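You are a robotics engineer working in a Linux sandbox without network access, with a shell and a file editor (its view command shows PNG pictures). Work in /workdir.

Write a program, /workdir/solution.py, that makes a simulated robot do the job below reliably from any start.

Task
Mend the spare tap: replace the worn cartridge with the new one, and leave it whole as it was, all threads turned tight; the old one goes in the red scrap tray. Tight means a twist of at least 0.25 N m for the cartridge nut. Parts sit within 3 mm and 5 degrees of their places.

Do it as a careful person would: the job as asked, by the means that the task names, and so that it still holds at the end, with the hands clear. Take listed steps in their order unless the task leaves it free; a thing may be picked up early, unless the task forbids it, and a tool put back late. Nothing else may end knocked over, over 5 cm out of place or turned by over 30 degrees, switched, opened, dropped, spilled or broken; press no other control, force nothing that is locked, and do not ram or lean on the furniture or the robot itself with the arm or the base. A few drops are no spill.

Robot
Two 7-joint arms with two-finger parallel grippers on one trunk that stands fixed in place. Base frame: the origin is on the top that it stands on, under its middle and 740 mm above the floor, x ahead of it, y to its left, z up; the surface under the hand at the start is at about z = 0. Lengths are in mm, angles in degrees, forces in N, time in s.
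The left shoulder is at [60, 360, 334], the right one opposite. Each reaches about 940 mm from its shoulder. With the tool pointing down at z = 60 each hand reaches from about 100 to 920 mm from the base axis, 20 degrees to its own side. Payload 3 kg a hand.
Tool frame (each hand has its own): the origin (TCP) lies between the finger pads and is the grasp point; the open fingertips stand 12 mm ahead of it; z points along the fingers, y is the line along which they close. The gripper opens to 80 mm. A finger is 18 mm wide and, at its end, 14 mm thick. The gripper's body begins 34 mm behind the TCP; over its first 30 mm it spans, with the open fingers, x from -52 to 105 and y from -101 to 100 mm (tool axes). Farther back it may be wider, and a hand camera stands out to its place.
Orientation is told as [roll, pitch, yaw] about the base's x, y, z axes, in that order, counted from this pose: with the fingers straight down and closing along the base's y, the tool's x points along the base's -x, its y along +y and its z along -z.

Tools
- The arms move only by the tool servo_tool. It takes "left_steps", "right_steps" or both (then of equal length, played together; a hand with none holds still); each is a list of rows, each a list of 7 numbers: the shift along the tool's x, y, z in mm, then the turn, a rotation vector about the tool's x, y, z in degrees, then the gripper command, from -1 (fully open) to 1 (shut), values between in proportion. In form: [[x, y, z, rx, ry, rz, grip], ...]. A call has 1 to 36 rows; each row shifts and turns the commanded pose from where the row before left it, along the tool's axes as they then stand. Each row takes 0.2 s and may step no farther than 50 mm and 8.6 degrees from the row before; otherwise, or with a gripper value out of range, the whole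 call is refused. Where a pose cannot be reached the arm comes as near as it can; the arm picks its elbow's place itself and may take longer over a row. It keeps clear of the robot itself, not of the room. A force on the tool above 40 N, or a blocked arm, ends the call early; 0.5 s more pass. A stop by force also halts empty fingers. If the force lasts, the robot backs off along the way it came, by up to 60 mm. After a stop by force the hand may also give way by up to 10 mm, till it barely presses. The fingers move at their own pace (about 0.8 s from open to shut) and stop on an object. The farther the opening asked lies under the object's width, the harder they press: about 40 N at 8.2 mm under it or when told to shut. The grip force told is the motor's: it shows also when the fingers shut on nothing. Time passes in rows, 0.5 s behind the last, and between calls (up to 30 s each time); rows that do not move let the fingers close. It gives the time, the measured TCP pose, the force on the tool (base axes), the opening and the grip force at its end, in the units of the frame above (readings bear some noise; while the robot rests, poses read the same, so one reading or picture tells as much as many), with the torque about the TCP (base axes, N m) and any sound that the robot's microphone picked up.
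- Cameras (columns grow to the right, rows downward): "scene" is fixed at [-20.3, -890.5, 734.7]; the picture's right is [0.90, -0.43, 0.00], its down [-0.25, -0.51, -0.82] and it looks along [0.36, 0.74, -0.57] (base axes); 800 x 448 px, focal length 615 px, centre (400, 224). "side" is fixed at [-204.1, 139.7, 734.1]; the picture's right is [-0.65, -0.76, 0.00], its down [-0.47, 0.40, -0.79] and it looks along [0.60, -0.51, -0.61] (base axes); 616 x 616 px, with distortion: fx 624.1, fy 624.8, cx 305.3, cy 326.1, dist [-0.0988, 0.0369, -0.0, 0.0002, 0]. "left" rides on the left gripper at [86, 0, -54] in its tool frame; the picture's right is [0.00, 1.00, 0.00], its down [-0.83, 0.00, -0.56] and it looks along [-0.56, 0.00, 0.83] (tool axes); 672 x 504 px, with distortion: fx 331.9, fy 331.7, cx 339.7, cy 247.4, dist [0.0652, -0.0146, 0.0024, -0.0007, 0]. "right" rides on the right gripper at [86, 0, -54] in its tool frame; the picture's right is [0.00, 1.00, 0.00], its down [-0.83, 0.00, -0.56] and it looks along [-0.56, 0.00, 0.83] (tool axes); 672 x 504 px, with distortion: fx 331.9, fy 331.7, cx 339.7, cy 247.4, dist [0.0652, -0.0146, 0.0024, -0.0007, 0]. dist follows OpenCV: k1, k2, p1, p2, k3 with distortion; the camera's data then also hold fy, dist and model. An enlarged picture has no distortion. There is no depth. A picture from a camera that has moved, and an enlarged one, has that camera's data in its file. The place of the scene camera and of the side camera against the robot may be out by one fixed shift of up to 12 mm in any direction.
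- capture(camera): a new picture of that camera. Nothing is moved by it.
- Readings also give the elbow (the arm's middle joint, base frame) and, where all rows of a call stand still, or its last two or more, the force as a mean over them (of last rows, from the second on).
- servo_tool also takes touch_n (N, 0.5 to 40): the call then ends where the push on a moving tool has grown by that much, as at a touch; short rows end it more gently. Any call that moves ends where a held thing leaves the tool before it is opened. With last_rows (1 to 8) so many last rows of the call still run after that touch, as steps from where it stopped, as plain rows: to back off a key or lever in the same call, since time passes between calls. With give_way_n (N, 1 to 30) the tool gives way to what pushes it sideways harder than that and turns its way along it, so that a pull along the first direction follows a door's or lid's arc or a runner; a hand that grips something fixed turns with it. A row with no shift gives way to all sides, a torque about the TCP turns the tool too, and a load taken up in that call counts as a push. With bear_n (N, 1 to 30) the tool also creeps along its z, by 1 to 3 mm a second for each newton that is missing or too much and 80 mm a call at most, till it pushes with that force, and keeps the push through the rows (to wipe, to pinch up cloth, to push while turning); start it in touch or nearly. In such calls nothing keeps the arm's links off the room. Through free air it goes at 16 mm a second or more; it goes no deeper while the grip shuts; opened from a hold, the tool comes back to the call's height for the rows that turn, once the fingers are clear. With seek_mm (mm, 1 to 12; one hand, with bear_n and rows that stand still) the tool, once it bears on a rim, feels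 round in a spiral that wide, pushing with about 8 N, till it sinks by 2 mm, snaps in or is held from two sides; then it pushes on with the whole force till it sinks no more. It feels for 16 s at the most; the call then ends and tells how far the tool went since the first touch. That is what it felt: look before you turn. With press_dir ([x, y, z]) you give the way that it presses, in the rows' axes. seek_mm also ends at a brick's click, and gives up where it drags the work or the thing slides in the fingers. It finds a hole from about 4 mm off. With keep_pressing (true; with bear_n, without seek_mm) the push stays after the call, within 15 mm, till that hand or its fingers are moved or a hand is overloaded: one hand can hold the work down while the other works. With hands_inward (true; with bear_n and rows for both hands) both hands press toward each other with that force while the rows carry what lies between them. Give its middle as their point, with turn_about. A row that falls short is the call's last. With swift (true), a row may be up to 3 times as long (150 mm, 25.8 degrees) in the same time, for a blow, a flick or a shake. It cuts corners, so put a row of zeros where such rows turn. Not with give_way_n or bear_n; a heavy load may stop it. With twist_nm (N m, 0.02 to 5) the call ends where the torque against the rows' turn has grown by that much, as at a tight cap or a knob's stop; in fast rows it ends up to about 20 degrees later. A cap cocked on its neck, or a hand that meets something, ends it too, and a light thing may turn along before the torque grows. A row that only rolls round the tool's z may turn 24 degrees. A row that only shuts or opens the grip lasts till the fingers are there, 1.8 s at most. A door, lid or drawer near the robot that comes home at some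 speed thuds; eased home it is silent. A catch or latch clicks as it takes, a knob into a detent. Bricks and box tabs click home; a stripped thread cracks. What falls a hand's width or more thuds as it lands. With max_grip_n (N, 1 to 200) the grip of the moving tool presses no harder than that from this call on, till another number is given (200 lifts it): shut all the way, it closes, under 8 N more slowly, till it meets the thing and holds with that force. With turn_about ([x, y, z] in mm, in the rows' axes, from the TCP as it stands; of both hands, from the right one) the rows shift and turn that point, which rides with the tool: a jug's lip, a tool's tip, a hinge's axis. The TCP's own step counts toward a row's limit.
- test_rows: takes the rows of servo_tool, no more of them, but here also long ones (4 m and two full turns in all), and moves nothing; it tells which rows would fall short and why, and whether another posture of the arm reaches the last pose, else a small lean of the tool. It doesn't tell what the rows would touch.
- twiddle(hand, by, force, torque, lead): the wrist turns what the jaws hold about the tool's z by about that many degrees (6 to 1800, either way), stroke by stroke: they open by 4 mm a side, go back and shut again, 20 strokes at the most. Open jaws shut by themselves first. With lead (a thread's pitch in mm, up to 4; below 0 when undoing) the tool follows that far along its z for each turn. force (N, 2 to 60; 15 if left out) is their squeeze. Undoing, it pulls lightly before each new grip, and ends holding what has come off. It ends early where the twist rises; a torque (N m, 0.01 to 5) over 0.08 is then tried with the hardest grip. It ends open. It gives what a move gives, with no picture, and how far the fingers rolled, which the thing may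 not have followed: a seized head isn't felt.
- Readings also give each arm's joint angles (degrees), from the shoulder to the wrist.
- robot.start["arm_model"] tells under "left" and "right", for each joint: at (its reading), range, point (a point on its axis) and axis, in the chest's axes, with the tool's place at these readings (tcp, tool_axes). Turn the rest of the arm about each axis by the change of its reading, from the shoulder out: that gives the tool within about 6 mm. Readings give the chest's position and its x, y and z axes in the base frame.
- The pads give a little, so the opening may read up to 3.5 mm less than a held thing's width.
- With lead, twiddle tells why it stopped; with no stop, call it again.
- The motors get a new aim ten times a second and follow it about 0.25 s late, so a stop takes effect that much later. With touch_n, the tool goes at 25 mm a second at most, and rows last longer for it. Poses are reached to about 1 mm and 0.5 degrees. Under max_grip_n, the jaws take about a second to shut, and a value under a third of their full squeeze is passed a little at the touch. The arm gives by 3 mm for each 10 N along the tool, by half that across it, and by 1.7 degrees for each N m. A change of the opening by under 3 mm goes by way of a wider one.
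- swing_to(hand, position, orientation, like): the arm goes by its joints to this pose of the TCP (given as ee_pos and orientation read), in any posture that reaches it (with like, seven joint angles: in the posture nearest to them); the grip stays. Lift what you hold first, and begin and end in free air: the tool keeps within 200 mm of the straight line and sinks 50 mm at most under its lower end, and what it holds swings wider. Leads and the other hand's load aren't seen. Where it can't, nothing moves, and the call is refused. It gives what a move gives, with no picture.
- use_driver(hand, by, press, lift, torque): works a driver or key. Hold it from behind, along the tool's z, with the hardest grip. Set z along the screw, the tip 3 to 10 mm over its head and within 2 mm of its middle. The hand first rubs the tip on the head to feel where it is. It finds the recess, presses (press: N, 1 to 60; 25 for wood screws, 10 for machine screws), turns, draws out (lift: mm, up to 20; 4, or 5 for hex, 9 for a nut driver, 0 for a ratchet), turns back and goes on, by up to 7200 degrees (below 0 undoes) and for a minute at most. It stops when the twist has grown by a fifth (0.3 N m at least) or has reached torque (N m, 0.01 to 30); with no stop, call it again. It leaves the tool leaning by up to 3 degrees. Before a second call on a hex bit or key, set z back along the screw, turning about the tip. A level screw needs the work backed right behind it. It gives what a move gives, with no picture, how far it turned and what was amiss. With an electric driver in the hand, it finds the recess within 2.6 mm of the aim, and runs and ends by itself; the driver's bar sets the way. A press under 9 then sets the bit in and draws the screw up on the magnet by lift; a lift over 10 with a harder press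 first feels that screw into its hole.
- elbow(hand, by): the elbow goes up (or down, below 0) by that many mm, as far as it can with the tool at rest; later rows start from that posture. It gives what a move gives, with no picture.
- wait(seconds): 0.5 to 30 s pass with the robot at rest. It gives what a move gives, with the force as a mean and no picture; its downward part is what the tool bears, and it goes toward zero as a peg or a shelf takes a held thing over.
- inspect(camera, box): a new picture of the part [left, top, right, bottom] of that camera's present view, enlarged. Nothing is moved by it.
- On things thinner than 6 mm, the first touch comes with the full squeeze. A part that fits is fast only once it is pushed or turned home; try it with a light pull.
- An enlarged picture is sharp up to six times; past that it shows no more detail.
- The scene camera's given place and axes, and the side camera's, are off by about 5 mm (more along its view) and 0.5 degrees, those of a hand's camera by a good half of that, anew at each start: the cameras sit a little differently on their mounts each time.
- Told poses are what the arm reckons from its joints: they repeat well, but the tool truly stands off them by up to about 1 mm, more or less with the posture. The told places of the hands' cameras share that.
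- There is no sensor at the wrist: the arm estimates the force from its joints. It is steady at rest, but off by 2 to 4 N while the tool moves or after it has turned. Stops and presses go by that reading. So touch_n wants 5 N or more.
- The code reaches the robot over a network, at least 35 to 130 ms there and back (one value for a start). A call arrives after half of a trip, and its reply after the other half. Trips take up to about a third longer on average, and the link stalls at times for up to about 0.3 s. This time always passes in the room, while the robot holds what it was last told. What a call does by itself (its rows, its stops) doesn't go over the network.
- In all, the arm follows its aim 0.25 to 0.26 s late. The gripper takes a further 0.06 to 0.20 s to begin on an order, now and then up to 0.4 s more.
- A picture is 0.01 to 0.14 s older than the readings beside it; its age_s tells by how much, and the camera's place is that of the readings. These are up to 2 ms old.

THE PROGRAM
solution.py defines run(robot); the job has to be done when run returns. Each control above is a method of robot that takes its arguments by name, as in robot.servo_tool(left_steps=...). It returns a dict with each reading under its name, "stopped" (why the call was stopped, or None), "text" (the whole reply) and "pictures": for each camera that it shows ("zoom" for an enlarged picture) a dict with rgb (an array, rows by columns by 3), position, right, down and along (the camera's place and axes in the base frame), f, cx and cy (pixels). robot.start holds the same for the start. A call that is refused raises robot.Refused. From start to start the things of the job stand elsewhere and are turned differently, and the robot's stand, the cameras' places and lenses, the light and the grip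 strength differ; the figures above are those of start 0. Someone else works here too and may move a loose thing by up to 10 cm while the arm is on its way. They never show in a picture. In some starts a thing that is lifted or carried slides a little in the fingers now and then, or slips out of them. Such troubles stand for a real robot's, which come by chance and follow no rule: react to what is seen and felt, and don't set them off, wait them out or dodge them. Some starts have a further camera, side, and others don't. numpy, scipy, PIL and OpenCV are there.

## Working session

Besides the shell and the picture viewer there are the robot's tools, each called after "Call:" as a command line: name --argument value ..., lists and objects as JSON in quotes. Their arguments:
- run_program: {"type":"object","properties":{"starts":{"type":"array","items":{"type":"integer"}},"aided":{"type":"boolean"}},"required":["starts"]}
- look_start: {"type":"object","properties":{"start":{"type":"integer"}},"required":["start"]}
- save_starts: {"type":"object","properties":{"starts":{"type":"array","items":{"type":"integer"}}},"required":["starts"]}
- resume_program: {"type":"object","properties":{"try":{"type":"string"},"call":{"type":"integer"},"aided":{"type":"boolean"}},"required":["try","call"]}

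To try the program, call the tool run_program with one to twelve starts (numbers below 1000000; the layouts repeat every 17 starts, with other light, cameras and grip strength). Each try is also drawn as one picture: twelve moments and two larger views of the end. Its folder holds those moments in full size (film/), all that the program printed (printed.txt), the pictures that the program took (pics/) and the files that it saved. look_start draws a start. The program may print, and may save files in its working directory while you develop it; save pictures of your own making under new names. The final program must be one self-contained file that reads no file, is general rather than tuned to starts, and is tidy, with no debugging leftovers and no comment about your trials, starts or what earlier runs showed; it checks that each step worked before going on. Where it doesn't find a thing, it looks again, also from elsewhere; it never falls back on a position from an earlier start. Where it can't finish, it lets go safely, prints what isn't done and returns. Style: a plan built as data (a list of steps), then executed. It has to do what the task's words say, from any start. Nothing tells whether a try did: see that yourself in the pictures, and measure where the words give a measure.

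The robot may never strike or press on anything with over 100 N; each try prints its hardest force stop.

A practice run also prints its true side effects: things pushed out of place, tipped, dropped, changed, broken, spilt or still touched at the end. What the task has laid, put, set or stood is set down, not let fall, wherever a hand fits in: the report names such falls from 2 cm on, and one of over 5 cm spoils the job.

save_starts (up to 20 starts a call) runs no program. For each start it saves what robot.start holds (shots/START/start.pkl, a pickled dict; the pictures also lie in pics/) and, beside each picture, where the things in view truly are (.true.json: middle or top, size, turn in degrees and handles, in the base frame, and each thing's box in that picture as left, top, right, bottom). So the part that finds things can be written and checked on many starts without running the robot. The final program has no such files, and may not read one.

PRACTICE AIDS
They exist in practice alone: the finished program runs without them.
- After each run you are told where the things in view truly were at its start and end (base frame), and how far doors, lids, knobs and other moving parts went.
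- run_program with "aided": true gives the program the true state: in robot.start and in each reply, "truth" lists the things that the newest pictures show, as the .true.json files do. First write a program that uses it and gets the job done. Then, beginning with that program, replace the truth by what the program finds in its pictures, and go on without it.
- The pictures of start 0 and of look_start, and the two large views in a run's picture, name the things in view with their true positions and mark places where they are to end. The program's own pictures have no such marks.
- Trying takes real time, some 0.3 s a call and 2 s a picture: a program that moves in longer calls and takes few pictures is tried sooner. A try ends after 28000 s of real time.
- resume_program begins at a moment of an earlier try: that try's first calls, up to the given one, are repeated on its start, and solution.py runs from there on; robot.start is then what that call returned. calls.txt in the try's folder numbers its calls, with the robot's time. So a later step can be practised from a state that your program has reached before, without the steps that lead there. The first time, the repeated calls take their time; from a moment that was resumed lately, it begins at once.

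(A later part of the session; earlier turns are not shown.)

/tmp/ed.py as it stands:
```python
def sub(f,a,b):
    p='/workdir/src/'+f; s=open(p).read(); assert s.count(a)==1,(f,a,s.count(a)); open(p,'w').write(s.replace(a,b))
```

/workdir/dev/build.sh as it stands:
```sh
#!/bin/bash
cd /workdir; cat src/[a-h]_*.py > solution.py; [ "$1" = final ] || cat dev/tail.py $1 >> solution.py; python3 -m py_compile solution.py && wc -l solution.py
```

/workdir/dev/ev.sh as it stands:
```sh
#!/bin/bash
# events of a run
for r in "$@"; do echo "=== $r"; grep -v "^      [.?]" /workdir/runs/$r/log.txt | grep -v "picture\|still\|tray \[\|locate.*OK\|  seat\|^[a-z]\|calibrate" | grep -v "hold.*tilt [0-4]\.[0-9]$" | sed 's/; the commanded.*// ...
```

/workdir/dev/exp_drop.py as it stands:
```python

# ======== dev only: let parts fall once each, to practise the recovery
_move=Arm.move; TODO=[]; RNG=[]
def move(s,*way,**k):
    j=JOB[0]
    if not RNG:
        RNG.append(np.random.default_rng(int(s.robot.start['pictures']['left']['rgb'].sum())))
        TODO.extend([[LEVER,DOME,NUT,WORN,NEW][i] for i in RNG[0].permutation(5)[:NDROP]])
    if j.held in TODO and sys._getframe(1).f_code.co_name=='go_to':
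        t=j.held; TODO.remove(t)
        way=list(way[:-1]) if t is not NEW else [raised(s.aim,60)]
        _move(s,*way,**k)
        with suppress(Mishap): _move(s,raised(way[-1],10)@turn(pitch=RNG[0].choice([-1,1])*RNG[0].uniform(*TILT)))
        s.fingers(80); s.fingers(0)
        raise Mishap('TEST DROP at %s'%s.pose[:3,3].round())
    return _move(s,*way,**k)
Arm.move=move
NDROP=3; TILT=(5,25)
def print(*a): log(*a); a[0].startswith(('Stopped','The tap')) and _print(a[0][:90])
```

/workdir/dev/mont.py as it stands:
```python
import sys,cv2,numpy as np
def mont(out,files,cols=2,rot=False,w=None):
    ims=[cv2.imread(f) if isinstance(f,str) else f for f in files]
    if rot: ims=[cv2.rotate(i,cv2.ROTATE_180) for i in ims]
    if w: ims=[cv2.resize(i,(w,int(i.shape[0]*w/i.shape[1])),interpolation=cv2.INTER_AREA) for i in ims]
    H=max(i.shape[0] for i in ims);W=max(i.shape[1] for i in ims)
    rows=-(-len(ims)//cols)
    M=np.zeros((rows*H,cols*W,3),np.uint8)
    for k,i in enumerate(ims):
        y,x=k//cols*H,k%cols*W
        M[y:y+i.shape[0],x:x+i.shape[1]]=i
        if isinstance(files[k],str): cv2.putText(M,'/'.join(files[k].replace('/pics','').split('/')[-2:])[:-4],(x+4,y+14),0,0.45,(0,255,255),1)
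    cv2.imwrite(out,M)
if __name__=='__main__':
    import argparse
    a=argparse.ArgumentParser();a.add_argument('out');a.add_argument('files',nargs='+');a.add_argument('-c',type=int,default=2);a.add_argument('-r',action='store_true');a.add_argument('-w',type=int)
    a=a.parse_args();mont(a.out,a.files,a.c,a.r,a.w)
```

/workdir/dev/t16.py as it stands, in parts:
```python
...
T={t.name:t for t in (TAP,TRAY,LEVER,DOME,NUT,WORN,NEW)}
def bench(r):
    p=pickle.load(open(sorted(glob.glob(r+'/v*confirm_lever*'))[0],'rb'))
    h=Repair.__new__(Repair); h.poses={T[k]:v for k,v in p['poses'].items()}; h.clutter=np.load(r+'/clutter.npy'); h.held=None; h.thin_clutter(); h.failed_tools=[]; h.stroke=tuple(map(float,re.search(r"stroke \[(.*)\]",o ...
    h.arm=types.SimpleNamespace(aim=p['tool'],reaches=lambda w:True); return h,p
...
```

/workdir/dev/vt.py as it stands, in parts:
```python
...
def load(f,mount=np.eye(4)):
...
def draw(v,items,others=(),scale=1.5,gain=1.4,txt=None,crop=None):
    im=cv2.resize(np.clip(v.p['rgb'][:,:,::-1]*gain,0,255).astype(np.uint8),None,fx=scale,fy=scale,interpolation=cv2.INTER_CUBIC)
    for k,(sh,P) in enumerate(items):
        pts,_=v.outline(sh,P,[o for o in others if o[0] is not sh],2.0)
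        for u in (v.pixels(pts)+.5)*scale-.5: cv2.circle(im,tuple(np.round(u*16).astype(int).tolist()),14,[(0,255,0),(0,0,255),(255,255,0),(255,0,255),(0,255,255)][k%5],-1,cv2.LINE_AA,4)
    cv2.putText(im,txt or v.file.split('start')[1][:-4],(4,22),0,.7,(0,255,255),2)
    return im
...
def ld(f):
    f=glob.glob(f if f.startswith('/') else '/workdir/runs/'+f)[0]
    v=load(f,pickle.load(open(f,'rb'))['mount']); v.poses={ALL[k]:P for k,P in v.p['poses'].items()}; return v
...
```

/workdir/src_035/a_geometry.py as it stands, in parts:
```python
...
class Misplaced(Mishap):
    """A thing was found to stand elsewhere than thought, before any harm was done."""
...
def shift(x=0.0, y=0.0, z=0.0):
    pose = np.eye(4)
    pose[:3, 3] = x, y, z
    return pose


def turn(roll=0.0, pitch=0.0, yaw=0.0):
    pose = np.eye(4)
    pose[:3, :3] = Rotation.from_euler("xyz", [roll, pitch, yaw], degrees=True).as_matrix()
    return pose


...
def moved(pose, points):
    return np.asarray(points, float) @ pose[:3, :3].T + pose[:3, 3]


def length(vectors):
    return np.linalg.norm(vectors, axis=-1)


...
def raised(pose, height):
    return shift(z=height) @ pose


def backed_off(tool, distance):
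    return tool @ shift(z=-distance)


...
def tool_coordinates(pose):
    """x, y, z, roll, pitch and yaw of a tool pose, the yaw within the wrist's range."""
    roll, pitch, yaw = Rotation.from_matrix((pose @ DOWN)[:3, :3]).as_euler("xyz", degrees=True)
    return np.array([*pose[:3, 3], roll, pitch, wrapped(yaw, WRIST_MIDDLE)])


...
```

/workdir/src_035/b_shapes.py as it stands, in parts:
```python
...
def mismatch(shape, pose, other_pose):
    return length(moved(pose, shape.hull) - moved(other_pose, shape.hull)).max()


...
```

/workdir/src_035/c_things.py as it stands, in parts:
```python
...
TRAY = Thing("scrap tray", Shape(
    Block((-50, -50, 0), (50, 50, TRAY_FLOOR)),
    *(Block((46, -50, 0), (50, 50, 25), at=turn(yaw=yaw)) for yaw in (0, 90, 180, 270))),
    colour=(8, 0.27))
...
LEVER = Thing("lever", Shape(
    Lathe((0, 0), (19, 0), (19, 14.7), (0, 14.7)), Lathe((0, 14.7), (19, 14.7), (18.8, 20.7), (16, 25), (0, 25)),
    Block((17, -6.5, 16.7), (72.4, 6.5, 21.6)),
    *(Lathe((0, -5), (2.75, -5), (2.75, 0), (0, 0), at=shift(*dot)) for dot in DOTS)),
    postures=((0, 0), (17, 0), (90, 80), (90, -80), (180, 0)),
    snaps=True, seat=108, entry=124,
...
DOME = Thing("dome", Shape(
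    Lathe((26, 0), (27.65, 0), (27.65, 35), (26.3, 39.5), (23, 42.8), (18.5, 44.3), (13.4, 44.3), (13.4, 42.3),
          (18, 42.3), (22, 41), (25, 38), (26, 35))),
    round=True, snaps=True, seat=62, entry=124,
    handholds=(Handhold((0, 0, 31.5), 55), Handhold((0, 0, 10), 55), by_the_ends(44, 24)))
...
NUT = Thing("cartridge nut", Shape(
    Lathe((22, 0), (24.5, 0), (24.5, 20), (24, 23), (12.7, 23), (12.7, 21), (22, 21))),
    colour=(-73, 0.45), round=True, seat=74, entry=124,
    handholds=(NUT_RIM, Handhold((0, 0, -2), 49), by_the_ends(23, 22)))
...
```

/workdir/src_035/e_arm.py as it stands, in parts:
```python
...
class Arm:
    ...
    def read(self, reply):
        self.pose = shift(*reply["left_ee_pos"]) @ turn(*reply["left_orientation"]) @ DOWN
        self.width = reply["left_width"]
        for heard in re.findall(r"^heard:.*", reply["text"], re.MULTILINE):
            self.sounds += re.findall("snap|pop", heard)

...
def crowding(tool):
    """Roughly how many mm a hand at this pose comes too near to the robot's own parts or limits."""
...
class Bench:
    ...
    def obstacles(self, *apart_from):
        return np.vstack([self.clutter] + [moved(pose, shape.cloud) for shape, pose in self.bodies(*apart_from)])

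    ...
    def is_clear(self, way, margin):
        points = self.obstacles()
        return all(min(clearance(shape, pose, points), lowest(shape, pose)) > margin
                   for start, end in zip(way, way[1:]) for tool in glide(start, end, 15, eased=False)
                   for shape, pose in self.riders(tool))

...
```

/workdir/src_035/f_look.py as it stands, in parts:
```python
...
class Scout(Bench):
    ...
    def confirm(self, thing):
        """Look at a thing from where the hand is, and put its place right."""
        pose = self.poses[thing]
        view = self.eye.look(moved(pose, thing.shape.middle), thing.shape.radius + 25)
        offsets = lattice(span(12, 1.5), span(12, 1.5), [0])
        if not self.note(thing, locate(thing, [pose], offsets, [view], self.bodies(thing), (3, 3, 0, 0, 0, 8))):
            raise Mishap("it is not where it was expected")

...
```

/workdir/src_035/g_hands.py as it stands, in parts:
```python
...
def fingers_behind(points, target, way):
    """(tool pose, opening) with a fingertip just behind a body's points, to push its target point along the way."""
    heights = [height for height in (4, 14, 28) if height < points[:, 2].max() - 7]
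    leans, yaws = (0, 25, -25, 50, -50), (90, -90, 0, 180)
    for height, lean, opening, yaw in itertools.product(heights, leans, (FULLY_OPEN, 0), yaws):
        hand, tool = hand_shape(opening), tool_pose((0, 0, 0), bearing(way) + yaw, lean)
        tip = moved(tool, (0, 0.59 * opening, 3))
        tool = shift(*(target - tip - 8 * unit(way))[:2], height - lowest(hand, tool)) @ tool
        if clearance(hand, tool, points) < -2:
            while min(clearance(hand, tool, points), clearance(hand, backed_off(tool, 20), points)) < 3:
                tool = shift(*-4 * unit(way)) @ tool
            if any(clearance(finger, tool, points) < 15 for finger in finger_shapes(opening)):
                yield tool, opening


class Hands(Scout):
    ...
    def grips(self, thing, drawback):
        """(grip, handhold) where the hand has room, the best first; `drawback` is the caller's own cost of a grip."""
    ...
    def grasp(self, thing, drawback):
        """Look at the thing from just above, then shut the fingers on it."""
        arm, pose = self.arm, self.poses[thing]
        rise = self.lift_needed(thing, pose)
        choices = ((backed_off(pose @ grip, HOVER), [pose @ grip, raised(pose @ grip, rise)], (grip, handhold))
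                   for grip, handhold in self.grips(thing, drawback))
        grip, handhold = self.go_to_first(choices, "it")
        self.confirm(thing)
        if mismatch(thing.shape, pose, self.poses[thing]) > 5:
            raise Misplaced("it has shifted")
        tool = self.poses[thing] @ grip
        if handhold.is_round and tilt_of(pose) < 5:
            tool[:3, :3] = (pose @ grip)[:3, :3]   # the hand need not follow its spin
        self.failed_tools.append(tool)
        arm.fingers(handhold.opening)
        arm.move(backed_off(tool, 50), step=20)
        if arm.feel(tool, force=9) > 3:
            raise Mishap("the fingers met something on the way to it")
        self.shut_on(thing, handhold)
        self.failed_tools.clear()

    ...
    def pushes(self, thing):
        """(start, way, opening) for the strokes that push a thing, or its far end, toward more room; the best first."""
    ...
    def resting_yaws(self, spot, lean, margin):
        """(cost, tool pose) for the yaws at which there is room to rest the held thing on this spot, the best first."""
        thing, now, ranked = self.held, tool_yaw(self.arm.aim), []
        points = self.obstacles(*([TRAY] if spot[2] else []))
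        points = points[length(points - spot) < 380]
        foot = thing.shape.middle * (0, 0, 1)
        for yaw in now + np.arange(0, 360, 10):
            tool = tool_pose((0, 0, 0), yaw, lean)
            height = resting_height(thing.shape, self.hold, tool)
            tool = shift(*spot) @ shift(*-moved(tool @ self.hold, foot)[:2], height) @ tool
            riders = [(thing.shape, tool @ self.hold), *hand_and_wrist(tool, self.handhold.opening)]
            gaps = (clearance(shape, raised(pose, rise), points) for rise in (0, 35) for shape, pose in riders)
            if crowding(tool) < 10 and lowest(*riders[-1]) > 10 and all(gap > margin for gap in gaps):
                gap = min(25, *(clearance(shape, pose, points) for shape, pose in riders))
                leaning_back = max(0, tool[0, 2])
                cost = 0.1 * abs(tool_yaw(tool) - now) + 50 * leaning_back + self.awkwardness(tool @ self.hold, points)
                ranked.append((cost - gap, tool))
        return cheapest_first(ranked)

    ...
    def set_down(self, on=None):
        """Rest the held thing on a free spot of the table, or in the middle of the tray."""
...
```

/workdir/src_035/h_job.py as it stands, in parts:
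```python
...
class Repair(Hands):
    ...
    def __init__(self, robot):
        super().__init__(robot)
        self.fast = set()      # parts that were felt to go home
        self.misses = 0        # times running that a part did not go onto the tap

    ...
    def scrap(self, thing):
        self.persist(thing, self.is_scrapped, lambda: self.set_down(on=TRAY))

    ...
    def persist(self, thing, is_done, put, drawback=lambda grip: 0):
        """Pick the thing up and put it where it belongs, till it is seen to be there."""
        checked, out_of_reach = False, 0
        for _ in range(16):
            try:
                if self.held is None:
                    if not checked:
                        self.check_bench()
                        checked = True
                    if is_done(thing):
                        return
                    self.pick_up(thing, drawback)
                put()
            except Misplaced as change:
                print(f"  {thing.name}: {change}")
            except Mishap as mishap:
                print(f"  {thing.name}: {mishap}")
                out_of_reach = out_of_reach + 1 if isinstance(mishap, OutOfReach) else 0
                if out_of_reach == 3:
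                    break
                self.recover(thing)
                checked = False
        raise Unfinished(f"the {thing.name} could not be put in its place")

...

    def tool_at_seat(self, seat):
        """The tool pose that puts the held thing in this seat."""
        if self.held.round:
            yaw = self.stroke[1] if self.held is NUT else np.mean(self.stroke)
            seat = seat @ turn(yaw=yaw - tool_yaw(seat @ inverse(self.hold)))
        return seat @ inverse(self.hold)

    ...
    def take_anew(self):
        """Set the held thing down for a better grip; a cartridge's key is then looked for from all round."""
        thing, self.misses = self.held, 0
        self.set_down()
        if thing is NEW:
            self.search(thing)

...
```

Call:
run_program --starts '[3,4,6,8,9,15]' --aided true

```text
start 3: the program ran to its end; ended at 869 s after 421 calls; force stops 0; side effects: none; picture: runs/035_start3/film.png
truly, at the start (base frame, mm): new cartridge middle [305.0, -112.0, 33.0], turned -67.0 degrees; tap dome middle [285.0, -250.0, 84.0], turned -90.0 degrees; spare tap lever middle [313.0, -250.0, 121.0], turned -90.0 degrees; red scrap tray top [403.0, -178.0, 4.0], turned 95.0 degrees; pink baby bottle middle [440.0, -601.0, 53.0], turned -105.0 degrees; blue baby bottle middle [350.0, -601.0, 53.0], turned -80.0 degrees; leaflet middle [592.0, -256.0, 133.0], turned -88.0 degrees; yellow baby bottle middle [260.0, -601.0, 53.0], turned -70.0 degrees; teal baby t-shirt middle [489.0, 98.0, 25.0], its own corners (two of the hem, then the upper outer ends) [[540.0, 158.0, 6.0], [534.0, 133.0, 5.0], [573.0, 80.0, 9.0], [473.0, 136.0, 10.0]], the middle of its top edge [441.0, 92.0, 9.0], 29% lying open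; scrap tray middle [403.0, -178.0, 13.0], turned -85.0 degrees; laundry tray middle [405.0, 95.0, 18.0], turned -90.0 degrees; orange baby t-shirt middle [315.0, 109.0, 23.0], its own corners (two of the hem, then the upper outer ends) [[318.0, 94.0, 9.0], [325.0, 112.0, 5.0], [257.0, 169.0, 5.0], [395.0, 114.0, 5.0]], the middle of its top edge [303.0, 9.0, 6.0], 29% lying open
truly, at the end (base frame, mm): new cartridge middle [305.0, -112.0, 33.0], turned -67.0 degrees; cartridge nut middle [402.0, -52.0, 12.0], turned 131.0 degrees; tap dome middle [135.0, -100.0, 22.0], turned -90.0 degrees; spare tap lever middle [236.0, -122.0, 13.0], turned -53.0 degrees; worn cartridge middle [283.0, -250.0, 91.0], turned -90.0 degrees; red scrap tray top [403.0, -178.0, 4.0], turned 95.0 degrees; laundry tray middle [405.0, 98.0, 18.0], turned -90.0 degrees; teal baby t-shirt middle [489.0, 100.0, 25.0], its own corners (two of the hem, then the upper outer ends) [[540.0, 161.0, 6.0], [534.0, 136.0, 5.0], [574.0, 81.0, 9.0], [473.0, 139.0, 10.0]], the middle of its top edge [441.0, 94.0, 9.0], 29% lying open; orange baby t-shirt middle [315.0, 111.0, 23.0], its own corners (two of the hem, then the upper outer ends) [[319.0, 96.0, 9.0], [325.0, 114.0, 5.0], [257.0, 170.0, 5.0], [395.0, 116.0, 5.0]], the middle of its top edge [303.0, 11.0, 6.0], 29% lying open; scrap tray middle [403.0, -178.0, 13.0], turned -85.0 degrees; leaflet middle [592.0, -256.0, 133.0], turned -88.0 degrees
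Stopped: the cartridge nut could not be put in its place. Not done: unscrew the cartridge

start 4: the program ran to its end; ended at 484 s after 300 calls; force stops 0; side effects: none; picture: runs/035_start4/film.png
truly, at the start (base frame, mm): new cartridge middle [308.0, -289.0, 33.0], turned -57.0 degrees; tap dome middle [235.0, -200.0, 84.0], turned -90.0 degrees; spare tap lever middle [263.0, -200.0, 121.0], turned -90.0 degrees; red scrap tray top [294.0, -78.0, 4.0], turned -171.0 degrees; pink baby bottle middle [390.0, -551.0, 53.0], turned -105.0 degrees; blue baby bottle middle [300.0, -551.0, 53.0], turned -80.0 degrees; leaflet middle [487.0, -217.0, 133.0], turned -93.0 degrees; bottle nipple middle [235.0, -726.0, 19.0], turned -90.0 degrees; leaflet middle [574.0, -786.0, 133.0], turned -90.0 degrees; bottle holder middle [350.0, -786.0, 18.0], turned -90.0 degrees; teal baby t-shirt middle [439.0, 148.0, 25.0], its own corners (two of the hem, then the upper outer ends) [[490.0, 208.0, 6.0], [484.0, 183.0, 5.0], [523.0, 130.0, 9.0], [423.0, 186.0, 10.0]], the middle of its top edge [391.0, 142.0, 9.0], 29% lying open
truly, at the end (base frame, mm): new cartridge middle [308.0, -289.0, 33.0], turned -57.0 degrees; tap dome middle [235.0, -200.0, 84.0], turned -90.0 degrees; spare tap lever middle [109.0, -245.0, 13.0], turned -106.0 degrees; worn cartridge middle [233.0, -200.0, 91.0], turned -90.0 degrees; red scrap tray top [294.0, -78.0, 4.0], turned -171.0 degrees; leaflet middle [487.0, -217.0, 133.0], turned -93.0 degrees; scrap tray middle [294.0, -78.0, 13.0], turned 9.0 degrees
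Stopped: the lever could not be put in its place. Not done: pull the lever off; pull the d

start 6: the program ran to its end; ended at 686 s after 385 calls; force stops 0; side effects: tp worn was dropped, not set down; picture: runs/035_start6/film.png
truly, at the start (base frame, mm): new cartridge middle [148.0, -74.0, 33.0], turned -3.0 degrees; tap dome middle [285.0, -200.0, 84.0], turned -90.0 degrees; spare tap lever middle [313.0, -200.0, 121.0], turned -90.0 degrees; red scrap tray top [285.0, -61.0, 4.0], turned -68.0 degrees; leaflet middle [541.0, -223.0, 133.0], turned -86.0 degrees; blue baby bottle middle [350.0, -551.0, 53.0], turned -80.0 degrees; yellow baby bottle middle [260.0, -551.0, 53.0], turned -70.0 degrees; pink baby bottle middle [440.0, -551.0, 53.0], turned -105.0 degrees; teal baby t-shirt middle [489.0, 148.0, 25.0], its own corners (two of the hem, then the upper outer ends) [[540.0, 208.0, 6.0], [534.0, 183.0, 5.0], [573.0, 130.0, 9.0], [473.0, 186.0, 10.0]], the middle of its top edge [441.0, 142.0, 9.0], 29% lying open; laundry tray middle [405.0, 145.0, 18.0], turned -90.0 degrees; scrap tray middle [285.0, -61.0, 13.0], turned 112.0 degrees; bottle nipple middle [285.0, -651.0, 19.0], turned -90.0 degrees
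truly, at the end (base frame, mm): new cartridge middle [283.0, -200.0, 91.0], turned -90.0 degrees; tap dome middle [285.0, -200.0, 84.0], turned 171.0 degrees; spare tap lever middle [313.0, -200.0, 121.0], turned -91.0 degrees; worn cartridge middle [285.0, -59.0, 37.0], turned -117.0 degrees; red scrap tray top [288.0, -61.0, 4.0], turned -68.0 degrees; scrap tray middle [288.0, -61.0, 13.0], turned 112.0 degrees; leaflet middle [541.0, -223.0, 133.0], turned -86.0 degrees; orange baby t-shirt middle [315.0, 159.0, 23.0], its own corners (two of the hem, then the upper outer ends) [[318.0, 144.0, 9.0], [325.0, 162.0, 5.0], [257.0, 219.0, 5.0], [395.0, 164.0, 5.0]], the middle of its top edge [303.0, 59.0, 6.0], 29% lying open; laundry tray middle [405.0, 145.0, 18.0], turned -90.0 degrees; teal baby t-shirt middle [489.0, 148.0, 25.0], its own corners (two of the hem, then the upper outer ends) [[540.0, 208.0, 6.0], [534.0, 183.0, 5.0], [573.0, 130.0, 9.0], [473.0, 186.0, 10.0]], the middle of its top edge [441.0, 142.0, 9.0], 29% lying open
The tap is mended.

start 8: the program ran to its end; ended at 719 s after 384 calls; force stops 0; side effects: none; picture: runs/035_start8/film.png
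truly, at the start (base frame, mm): new cartridge middle [223.0, -35.0, 33.0], turned 61.0 degrees; tap dome middle [285.0, -200.0, 84.0], turned -90.0 degrees; spare tap lever middle [313.0, -200.0, 121.0], turned -90.0 degrees; red scrap tray top [393.0, -86.0, 4.0], turned -62.0 degrees; leaflet middle [597.0, -230.0, 133.0], turned -92.0 degrees; pink baby bottle middle [440.0, -551.0, 53.0], turned -105.0 degrees; teal baby t-shirt middle [489.0, 148.0, 25.0], its own corners (two of the hem, then the upper outer ends) [[540.0, 208.0, 6.0], [534.0, 183.0, 5.0], [573.0, 130.0, 9.0], [473.0, 186.0, 10.0]], the middle of its top edge [441.0, 142.0, 9.0], 29% lying open; blue baby bottle middle [350.0, -551.0, 53.0], turned -80.0 degrees; scrap tray middle [393.0, -86.0, 13.0], turned 118.0 degrees; laundry tray middle [405.0, 145.0, 18.0], turned -90.0 degrees; yellow baby bottle middle [260.0, -551.0, 53.0], turned -70.0 degrees; orange baby t-shirt middle [315.0, 159.0, 23.0], its own corners (two of the hem, then the upper outer ends) [[318.0, 144.0, 9.0], [325.0, 162.0, 5.0], [257.0, 219.0, 5.0], [395.0, 164.0, 5.0]], the middle of its top edge [303.0, 59.0, 6.0], 29% lying open; bottle nipple middle [285.0, -651.0, 19.0], turned -90.0 degrees
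truly, at the end (base frame, mm): new cartridge middle [223.0, -35.0, 33.0], turned 61.0 degrees; cartridge nut middle [285.0, -200.0, 85.0], turned -90.0 degrees; tap dome middle [358.0, -239.0, 31.0], turned -93.0 degrees; spare tap lever middle [180.0, -136.0, 13.0], turned -136.0 degrees; worn cartridge middle [283.0, -200.0, 91.0], turned -90.0 degrees; red scrap tray top [393.0, -86.0, 4.0], turned -62.0 degrees; scrap tray middle [393.0, -86.0, 13.0], turned 118.0 degrees; leaflet middle [597.0, -230.0, 133.0], turned -92.0 degrees; blue baby bottle middle [350.0, -551.0, 53.0], turned -80.0 degrees; pink baby bottle middle [440.0, -551.0, 53.0], turned -105.0 degrees; yellow baby bottle middle [260.0, -551.0, 53.0], turned -70.0 degrees; laundry tray middle [405.0, 145.0, 18.0], turned -90.0 degrees; orange baby t-shirt middle [315.0, 159.0, 23.0], its own corners (two of the hem, then the upper outer ends) [[318.0, 144.0, 9.0], [325.0, 162.0, 5.0], [257.0, 219.0, 5.0], [395.0, 164.0, 5.0]], the middle of its top edge [303.0, 59.0, 6.0], 29% lying open; teal baby t-shirt middle [489.0, 148.0, 25.0], its own corners (two of the hem, then the upper outer ends) [[540.0, 208.0, 6.0], [534.0, 183.0, 5.0], [573.0, 130.0, 9.0], [473.0, 186.0, 10.0]], the middle of its top edge [441.0, 142.0, 9.0], 29% lying open; bottle nipple middle [285.0, -651.0, 19.0], turned -90.0 degrees
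Stopped: the dome could not be put in its place. Not done: pull the dome off; unscrew the

start 9: the program ran to its end; ended at 2517 s after 1269 calls; force stops 0; side effects: none; picture: runs/035_start9/film.png
truly, at the start (base frame, mm): new cartridge middle [221.0, -102.0, 33.0], turned -133.0 degrees; tap dome middle [285.0, -200.0, 84.0], turned -90.0 degrees; spare tap lever middle [313.0, -200.0, 121.0], turned -90.0 degrees; red scrap tray top [373.0, -60.0, 4.0], turned 59.0 degrees; pink baby bottle middle [440.0, -551.0, 53.0], turned -105.0 degrees; blue baby bottle middle [350.0, -551.0, 53.0], turned -80.0 degrees; leaflet middle [594.0, -219.0, 133.0], turned -91.0 degrees; yellow baby bottle middle [260.0, -551.0, 53.0], turned -70.0 degrees; scrap tray middle [373.0, -60.0, 13.0], turned -121.0 degrees; bottle nipple middle [285.0, -651.0, 19.0], turned -90.0 degrees; teal baby t-shirt middle [489.0, 148.0, 25.0], its own corners (two of the hem, then the upper outer ends) [[540.0, 208.0, 6.0], [534.0, 183.0, 5.0], [573.0, 130.0, 9.0], [473.0, 186.0, 10.0]], the middle of its top edge [441.0, 142.0, 9.0], 29% lying open; laundry tray middle [405.0, 145.0, 18.0], turned -90.0 degrees; bottle nipple middle [285.0, -726.0, 19.0], turned -90.0 degrees; leaflet middle [624.0, -786.0, 133.0], turned -90.0 degrees; orange baby t-shirt middle [315.0, 159.0, 23.0], its own corners (two of the hem, then the upper outer ends) [[318.0, 144.0, 9.0], [325.0, 162.0, 5.0], [257.0, 219.0, 5.0], [395.0, 164.0, 5.0]], the middle of its top edge [303.0, 59.0, 6.0], 29% lying open; bottle holder middle [400.0, -786.0, 18.0], turned -90.0 degrees
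truly, at the end (base frame, mm): new cartridge middle [220.0, -198.0, 19.0], turned -173.0 degrees; tap dome middle [295.0, -341.0, 22.0], turned -104.0 degrees; spare tap lever middle [156.0, -121.0, 10.0], turned -34.0 degrees; worn cartridge middle [156.0, -91.0, 37.0], turned 76.0 degrees; red scrap tray top [166.0, -111.0, 22.0], turned 125.0 degrees; scrap tray middle [168.0, -109.0, 31.0], turned -55.0 degrees; leaflet middle [594.0, -219.0, 133.0], turned -91.0 degrees; yellow baby bottle middle [260.0, -551.0, 53.0], turned -70.0 degrees; blue baby bottle middle [350.0, -551.0, 53.0], turned -80.0 degrees; orange baby t-shirt middle [315.0, 159.0, 23.0], its own corners (two of the hem, then the upper outer ends) [[318.0, 144.0, 9.0], [325.0, 162.0, 5.0], [257.0, 219.0, 5.0], [395.0, 164.0, 5.0]], the middle of its top edge [303.0, 59.0, 6.0], 29% lying open; pink baby bottle middle [440.0, -551.0, 53.0], turned -105.0 degrees; laundry tray middle [405.0, 145.0, 18.0], turned -90.0 degrees
Stopped: the worn cartridge is not to be seen. Not done: put the worn cartridge in the scr

start 15: the program ran to its end; ended at 1050 s after 570 calls; force stops 0; side effects: none; picture: runs/035_start15/film.png
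truly, at the start (base frame, mm): new cartridge middle [87.0, -161.0, 33.0], turned -161.0 degrees; tap dome middle [235.0, -250.0, 84.0], turned -90.0 degrees; spare tap lever middle [263.0, -250.0, 121.0], turned -90.0 degrees; red scrap tray top [298.0, -115.0, 4.0], turned -108.0 degrees; pink baby bottle middle [390.0, -601.0, 53.0], turned -105.0 degrees; blue baby bottle middle [300.0, -601.0, 53.0], turned -80.0 degrees; leaflet middle [549.0, -270.0, 133.0], turned -89.0 degrees; teal baby t-shirt middle [439.0, 98.0, 25.0], its own corners (two of the hem, then the upper outer ends) [[490.0, 158.0, 6.0], [484.0, 133.0, 5.0], [523.0, 80.0, 9.0], [423.0, 136.0, 10.0]], the middle of its top edge [391.0, 92.0, 9.0], 29% lying open; scrap tray middle [298.0, -115.0, 13.0], turned 72.0 degrees; laundry tray middle [355.0, 95.0, 18.0], turned -90.0 degrees; leaflet middle [574.0, -836.0, 133.0], turned -90.0 degrees
truly, at the end (base frame, mm): new cartridge middle [234.0, -249.0, 91.0], turned -90.0 degrees; tap dome middle [235.0, -250.0, 84.0], turned 144.0 degrees; spare tap lever middle [263.0, -250.0, 121.0], turned -90.0 degrees; worn cartridge middle [301.0, -102.0, 37.0], turned -107.0 degrees; red scrap tray top [300.0, -106.0, 4.0], turned -109.0 degrees; scrap tray middle [300.0, -106.0, 13.0], turned 71.0 degrees; leaflet middle [549.0, -270.0, 133.0], turned -89.0 degrees; teal baby t-shirt middle [439.0, 98.0, 25.0], its own corners (two of the hem, then the upper outer ends) [[490.0, 158.0, 6.0], [484.0, 133.0, 5.0], [523.0, 80.0, 9.0], [423.0, 136.0, 10.0]], the middle of its top edge [391.0, 92.0, 9.0], 29% lying open; laundry tray middle [355.0, 95.0, 18.0], turned -90.0 degrees; orange baby t-shirt middle [265.0, 109.0, 23.0], its own corners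 (two of the hem, then the upper outer ends) [[268.0, 94.0, 9.0], [275.0, 112.0, 5.0], [207.0, 169.0, 5.0], [345.0, 114.0, 5.0]], the middle of its top edge [253.0, 9.0, 6.0], 29% lying open
The tap is mended.
```

```bash
cd /workdir; W=90 N=16 dev/ev.sh 035_start3 035_start4 035_start8 | grep -v "places\|locate"; W=90 N=70 dev/ev.sh 035_start9 | grep -v "places\|locate" | head -42
```

```text
=== 035_start3
  cartridge nut: TEST DROP at [395. -80. 144.]
    found cartridge nut [401, -51, 23] yaw -180.0 tilt 180.0
  cartridge nut: it is not where it was expected
    found cartridge nut [401, -51, 23] yaw 180.0 tilt 180.0
  cartridge nut: it is not where it was expected
    found cartridge nut [401, -51, 23] yaw -180.0 tilt 180.0
  cartridge nut: it is not where it was expected
    found cartridge nut [401, -51, 23] yaw -180.0 tilt 180.0
  cartridge nut: it is not where it was expected
    found cartridge nut [401, -51, 23] yaw 180.0 tilt 180.0
  cartridge nut: it is not where it was expected
=== 035_start4
  lever: TEST DROP at [165. -90. 157.]
    found lever [134, -252, 25] yaw 164.3 tilt 180.0
  lever: the fingers met something on the way to it
    found lever [134, -252, 25] yaw 164.4 tilt 180.0
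  lever: the arm finds no way to it
    found lever [134, -252, 25] yaw 164.6 tilt 180.0
  lever: the arm finds no way to it
    found lever [134, -252, 25] yaw 164.6 tilt 180.0
  lever: the arm finds no way to it
Stopped: the lever could not be put in its place. Not done: pull the lever off; pull the d
=== 035_start8
  lever: TEST DROP at [ 175. -120.  158.]
    found lever [277, -18, 19] yaw 38.9 tilt 90.0
  lever: it has shifted
  lever: it is not where it was expected
    found lever [277, -18, 21] yaw 37.5 tilt 90.0
      2   lever: it has shifted
   hold lever [1, -11, -15] yaw -178.9 tilt 92.4
  lever: it has shifted
  lever: it is not where it was expected
    found lever [186, -115, 18] yaw -71.5 tilt 90.9
   hold lever [13, 0, -4] yaw 90.5 tilt 45.9
  dome: TEST DROP at [ 413. -278.  173.]
=== 035_start9
  dome: TEST DROP at [ 415. -280.  172.]
    found dome [454, -334, 27] yaw 178.6 tilt 90.0
   hold dome [0, 22, -24] yaw 0.0 tilt 90.0
  dome: it is not where it was expected
    found dome [301, -380, 27] yaw -70.9 tilt 90.0
   hold dome [27, -0, -14] yaw 179.6 tilt 63.0
  worn cartridge: TEST DROP at [376. -60. 163.]
    found worn cartridge [386, -51, 21] yaw -74.1 tilt 79.1
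   hold worn cartridge [-0, -32, -4] yaw 0.5 tilt 89.7
  worn cartridge: something is in its way
   hold worn cartridge [-0, -31, -4] yaw 0.5 tilt 89.7
  worn cartridge: something is in its way
   hold worn cartridge [-0, -31, -4] yaw 0.5 tilt 89.8
  worn cartridge: something is in its way
   hold worn cartridge [-0, -31, -4] yaw 0.5 tilt 89.8
  worn cartridge: something is in its way
   hold worn cartridge [-0, -31, -4] yaw 0.5 tilt 89.8
  worn cartridge: something is in its way
   hold worn cartridge [-0, -31, -4] yaw 0.5 tilt 89.8
  worn cartridge: something is in its way
   hold worn cartridge [-0, -31, -4] yaw 0.5 tilt 89.8
  worn cartridge: something is in its way
   hold worn cartridge [-0, -31, -4] yaw 0.5 tilt 89.8
  worn cartridge: something is in its way
   hold worn cartridge [-0, -31, -4] yaw 0.5 tilt 89.8
  worn cartridge: something is in its way
   hold worn cartridge [-0, -31, -4] yaw 0.5 tilt 89.8
  worn cartridge: it is not where it was expected
  scrap tray: it is not seen in its place
  dome: it is not seen in its place
  cartridge nut: it is not seen in its place
  worn cartridge: stopped in row 7 (left hand): the arm was blocked (hand on something out
  new cartridge: it is not seen in its place
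  lever: it is not seen in its place
```

```bash
cd /workdir; grep "picture.*confirm cartridge nut" -A1 runs/035_start3/log.txt | sed -n '4,8p' | cut -c1-130; W=90 N=70 dev/ev.sh 035_start8 | grep -v "places\|locate" | tail -n +14 | head -10; grep "picture.*\(confirm\|hold\) worn" runs/035_start9/log.txt | head -3 | cut -c1-100; grep -B5 -m1 "picture.*hold worn" runs/035_start9/log.txt | cut -c1-150;  grep -B5 -m1 "fingers met" runs/035_start4/log.txt | cut -c1-150; ls runs/035_start4 | grep examine_lever | tail -3;  ls runs/035_start8 | grep examine_dome | tail -3; grep -B2 "lever: it is not where\|lever: it has sh" runs/035_start8/log.txt | cut -c1-110 | grep -v "^--"
```

```text
   picture 30 confirm cartridge nut [([402.0, -52.0, 12.0], 131.0, 180)]
   locate cartridge nut NO [401.0, -54.8, 23.0] yaw -180.0 tilt 180.0 share 0.36 ev -22 0.1s
--
   picture 35 confirm cartridge nut [([402.0, -52.0, 12.0], 131.0, 180)]
   locate cartridge nut NO [401.3, -54.5, 23.0] yaw 180.0 tilt 180.0 share 0.36 ev -25 0.1s
    found dome [376, -249, 27] yaw 155.5 tilt 78.9
  dome: the arm finds no way to it
    found dome [376, -249, 26] yaw 155.7 tilt 79.7
  dome: the arm finds no way to it
    found dome [376, -249, 27] yaw 155.9 tilt 79.6
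  dome: the arm finds no way to it
Stopped: the dome could not be put in its place. Not done: pull the dome off; unscrew the 
   picture 48 confirm worn cartridge [([283.0, -200.0, 91.0], -89.0, 0)]
   picture 60 confirm worn cartridge [([417.0, -48.0, 28.0], -96.0, 80)]
   picture 61 hold worn cartridge [([377.0, -60.0, 63.0], -146.0, 90)]
      . move move 2  [408.4, -52.3, 79.6] [10.6, 1.2, -86.4] lag [3.7, 0.1, -19.4] F [-4.0, 5.0, 2.0] Tz 0.07 w 80.0 0.1 ['clock: 564.1']
      . feel grasp 13 {'touch_n': 9} [417.6, -50.6, 31.3] [10.6, 1.2, -86.4] lag [9.1, 1.3, -48.1] F [0.0, 0.0, -1.0] Tz 0.09 w 80.0 0.1 ['clock: 567.
      . fingers shut_on 1  [417.6, -50.7, 31.2] [10.6, 1.2, -86.4] lag [-0.3, -0.5, 0.9] F [0.0, -2.0, -1.0] Tz 0.05 w 65.5 32.3 ['clock: 568.9']
      . move move 4  [418.5, -50.8, 61.4] [10.6, 1.2, -86.4] lag [0.6, -0.6, 31.1] F [-1.0, 0.0, -1.0] Tz -0.01 w 65.5 31.9 ['clock: 570.3']
      . move move 15  [375.6, -60.8, 66.2] [0.2, 0.3, -146.0] lag [-42.4, -10.6, 5.9] F [-2.0, -1.0, 2.0] Tz 0.04 w 65.5 31.9 ['clock: 574.4']
   picture 61 hold worn cartridge [([377.0, -60.0, 63.0], -146.0, 90)]
      ? fails left hand would fall short: row 2, 3, 4, 5, 6, 7 (row 2: the arm would meet the other arm; short by 34.0 mm and 12.0 degrees; another po
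      . move move 36  [144.8, -148.1, 112.1] [0.0, -24.9, -120.1] lag [-97.4, 125.2, -249.8] F [-1.0, -2.0, 1.0] Tz 0.01 w 80.1 0.0 ['clock: 263.7']
      . move move 7  [26.9, -178.4, 82.3] [-0.1, -25.0, -120.1] lag [-116.9, -31.2, -30.0] F [-2.0, -1.0, 1.0] Tz 0.01 w 80.1 0.1 ['clock: 266.9']
      . fingers push_out 1  [27.0, -178.2, 82.4] [0.0, -24.9, -120.1] lag [0.6, -0.8, 0.2] F [-2.0, -1.0, 1.0] Tz 0.05 w 80.1 0.1 ['clock: 267.7']
      . feel push_out 18 {'touch_n': 9} [24.4, -182.2, 71.1] [0.0, -24.9, -120.1] lag [-2.0, -4.8, -11.1] F [1.0, -0.0, -1.0] Tz -0.03 w 80.1 0.1 ['cl
  lever: the fingers met something on the way to it
v038_examine_lever.pkl
v039_examine_lever.pkl
v040_examine_lever.pkl
v067_examine_dome.pkl
v068_examine_dome.pkl
v069_examine_dome.pkl
   picture 29 confirm lever [([306.0, -11.0, 15.0], -141.0, 90)]
   locate lever OK [277.2, -19.0, 19.0] yaw 41.4 tilt 90.0 share 0.59 ev 51 0.6s
  lever: it has shifted
   picture 30 confirm lever [([306.0, -11.0, 15.0], -141.0, 90)]
   locate lever NO [287.5, -10.8, 19.0] yaw 43.5 tilt 90.0 share 0.54 ev 34 0.7s
  lever: it is not where it was expected
   picture 35 confirm lever [([306.0, -11.0, 15.0], -141.0, 90)]
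   locate lever OK [278.8, -17.8, 21.4] yaw 38.3 tilt 90.0 share 0.72 ev 90 0.6s
  lever: it has shifted
   picture 36 confirm lever [([306.0, -11.0, 15.0], -141.0, 90)]
   locate lever OK [279.0, -17.7, 21.4] yaw 38.8 tilt 90.0 share 0.69 ev 81 0.6s
  lever: it has shifted
   picture 40 confirm lever [([184.0, -145.0, 15.0], 109.0, 90)]
   locate lever OK [186.2, -114.9, 21.5] yaw -70.1 tilt 90.0 share 0.71 ev 88 0.5s
  lever: it has shifted
   picture 41 confirm lever [([184.0, -145.0, 15.0], 109.0, 90)]
   locate lever NO [183.5, -115.4, 21.5] yaw -68.5 tilt 90.0 share 0.50 ev 26 0.5s
  lever: it is not where it was expected
```

```bash
cd /workdir; cat > dev/t28.py <<'E'
exec(open('/workdir/dev/vt.py').read())
ims=[]
for f,t in (('035_start3/v030*',NUT),('035_start4/v039*',None),('035_start8/v029*',LEVER),('035_start8/v068*',None),('035_start9/v060*',TRAY),('035_start9/v061*',None)):
    v=ld(f)
    im=draw(v,[(t.shape,v.poses[t])] if t else [],scale=1.0,gain=1.3)
    ims.append(cv2.resize(im,(560,420)))
cv2.imwrite('/workdir/dev/o35.png',np.vstack([np.hstack(ims[:3]),np.hstack(ims[3:])]))
E
python3 dev/t28.py
```

```text
(no output)
```

View /workdir/dev/o35.png

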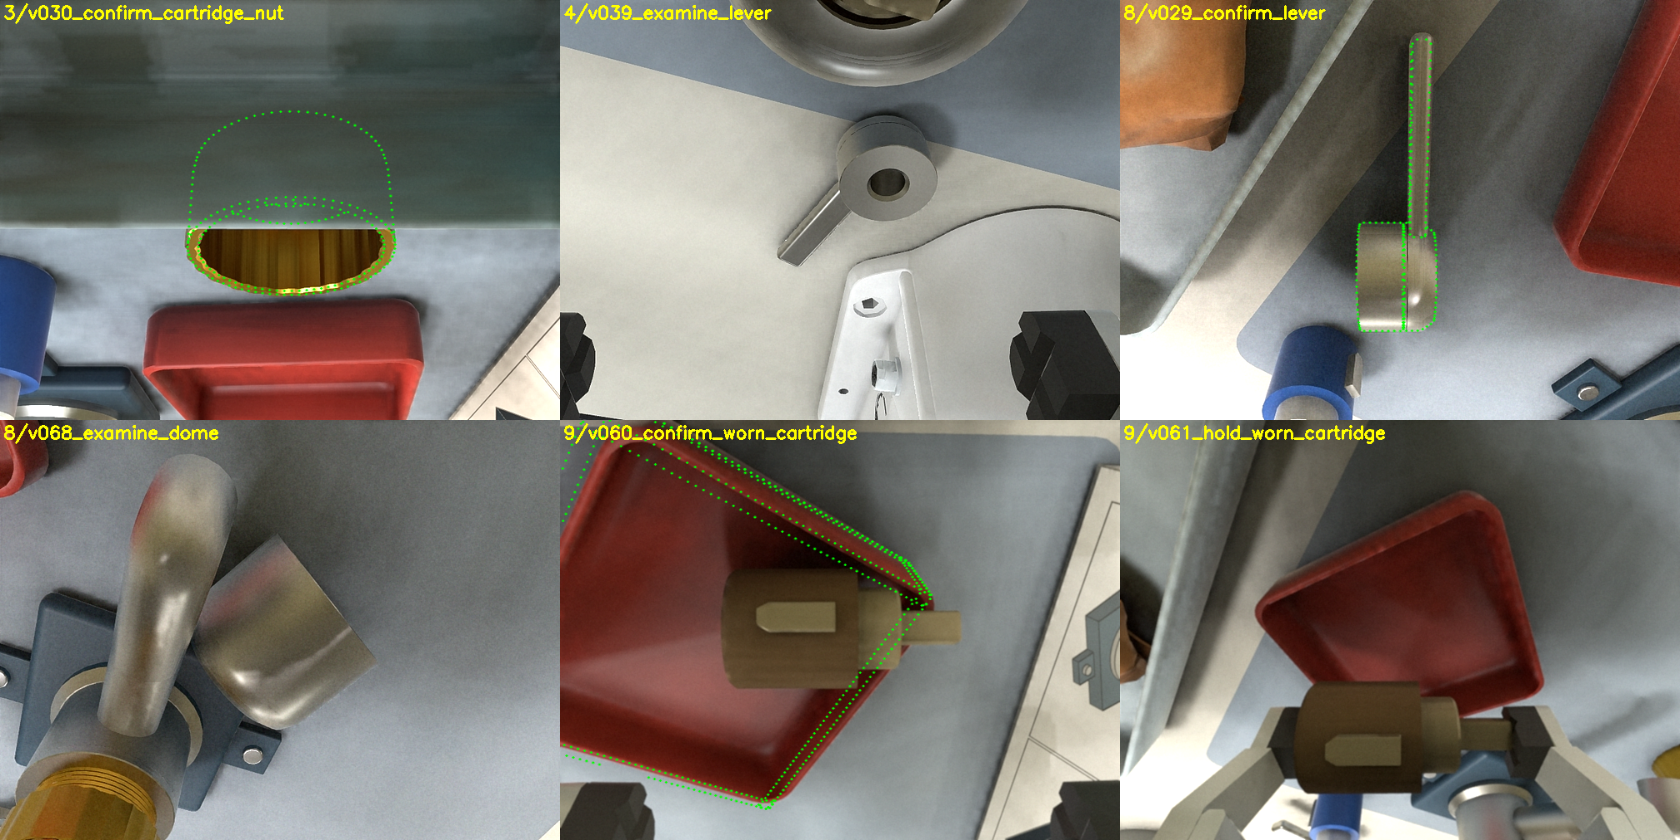

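```bash
cd /workdir; cat > /tmp/e.py <<'E'
exec(open('/workdir/dev/ed.py').read())
sub('g_hands.py','''        self.confirm(thing)
        if mismatch(thing.shape, pose, self.poses[thing]) > 5:
            raise Misplaced("it has shifted")
''','''        self.failed_tools.append(pose @ grip)
        self.confirm(thing)
        if mismatch(thing.shape, pose, self.poses[thing]) > 5:
            self.failed_tools.pop()
            raise Misplaced("it has shifted")
''')
sub('g_hands.py','''        self.failed_tools.append(tool)
''','')
sub('g_hands.py','''        points = self.obstacles(*([TRAY] if spot[2] else []))
        points = points[length(points - spot) < 380]
''','''        points = self.obstacles()
        points = points[(length(points - spot) < 380) & (points[:, 2] > spot[2] + 1)]
''')
sub('g_hands.py','(4, 14, 28)','(4, 14, 28, 40)')
sub('h_job.py','lambda: self.set_down(on=TRAY))','self.put_in_tray)')
sub('h_job.py','''        checked, out_of_reach = False, 0
''','''        checked, out_of_reach, self.misses = False, 0, 0
''')
sub('h_job.py','that a part did not go onto the tap','that a part did not go into its place')
sub('h_job.py','''    def tool_at_seat(self, seat):
''','''    def put_in_tray(self):
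        """Rest the held thing in the tray, unless it is badly held for that."""
        if self.handhold.endwise or self.misses > 1:
            return self.take_anew()
        self.misses += 1
        self.set_down(on=TRAY)

    def tool_at_seat(self, seat):
''')
E
python3 /tmp/e.py; cat > dev/t33.py <<'E'
import sys; sys.path.insert(0,'/workdir/dev')
from t26 import *
def state(run,pic,t=None,views=None):
    h,p=bench('/workdir/runs/'+run)
    p=pickle.load(open(glob.glob('/workdir/runs/%s/v%03d*'%(run,pic))[0],'rb'))
    h.poses={T[k]:v for k,v in p['poses'].items()}; return h,p
def posed(xyz,yaw,tilt,mid,t):
    best=min((shift(*xyz)@turn(yaw=a)@turn(pitch=tilt)@turn(yaw=s) for a in range(360) for s in ((0,) if t.round else (0,180))),key=lambda P:length(moved(P,t.shape.middle)-mid)); return best
if __name__=='__main__':
  for run,pic,t,P in (('035_start8',69,DOME,posed((376,-249,27),0,79,(358,-239,31),DOME)),('035_start4',40,LEVER,posed((134,-252,25),0,180,(109,-245,13),LEVER)))[int(sys.argv[1]):][:1]:
    h,p=state(run,pic); h.poses[t]=P; t0=time.time()
    G=list(h.grips(t,lambda g:0)); ok=lambda s:h.is_clear([raised(backed_off(s,70),45),backed_off(s,70)],3)
    print(run,'grips',len(G),[(tool_coordinates(P@g).round().tolist(),hh.width,round(crowding(P@g)),ok(P@g)) for g,hh in G[:3]])
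    L=list(itertools.islice(h.pushes(t),130)); print('pushes',len(L),'%.0fs'%(time.time()-t0))
    for s,w,o in L[:6]: print(tool_coordinates(s),w,o,ok(s))
E
python3 dev/t33.py 0 > /tmp/a & python3 dev/t33.py 1; wait; cat /tmp/a
```

```text
035_start4 grips 18 [([134.0, -252.0, 28.0, 0.0, -20.0, -121.0], 38, 35, True), ([134.0, -252.0, 28.0, 0.0, -16.0, -121.0], 38, 40, True), ([134.0, -252.0, 28.0, 0.0, -20.0, -181.0], 38, 41, False)]
pushes 1 25s
[  11. -202.   19.    0.  -25. -120.] [ 26. -15.   0.] 80.0 True
035_start8 grips 10 [([353.0, -253.0, 50.0, -14.0, 37.0, -127.0], 44, 13, True), ([352.0, -254.0, 49.0, -15.0, 41.0, -129.0], 44, 20, True), ([352.0, -255.0, 48.0, -16.0, 45.0, -130.0], 44, 27, True)]
pushes 10 201s
[ 323. -229.   55.    0.  -25. -195.] [ 58. -16.   0.] 0 True
[ 323. -234.   55.    0.  -25. -195.] [ 58. -16.   0.] 0 True
[ 304. -264.   55.    0.   25.  -30.] [ 26. -15.   0.] 80.0 True
[ 351. -182.   55.    0.  -25. -210.] [ 26. -15.   0.] 80.0 True
[ 311. -275.   55.    0.   25.  -15.] [29. -8.  0.] 80.0 True
[ 323. -229.   55.    0.  -25. -195.] [29. -8.  0.] 0 True
```

```bash
cd /workdir; dev/build.sh dev/exp_drop.py; cp -r src src_036
```

```text
1786 solution.py
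```

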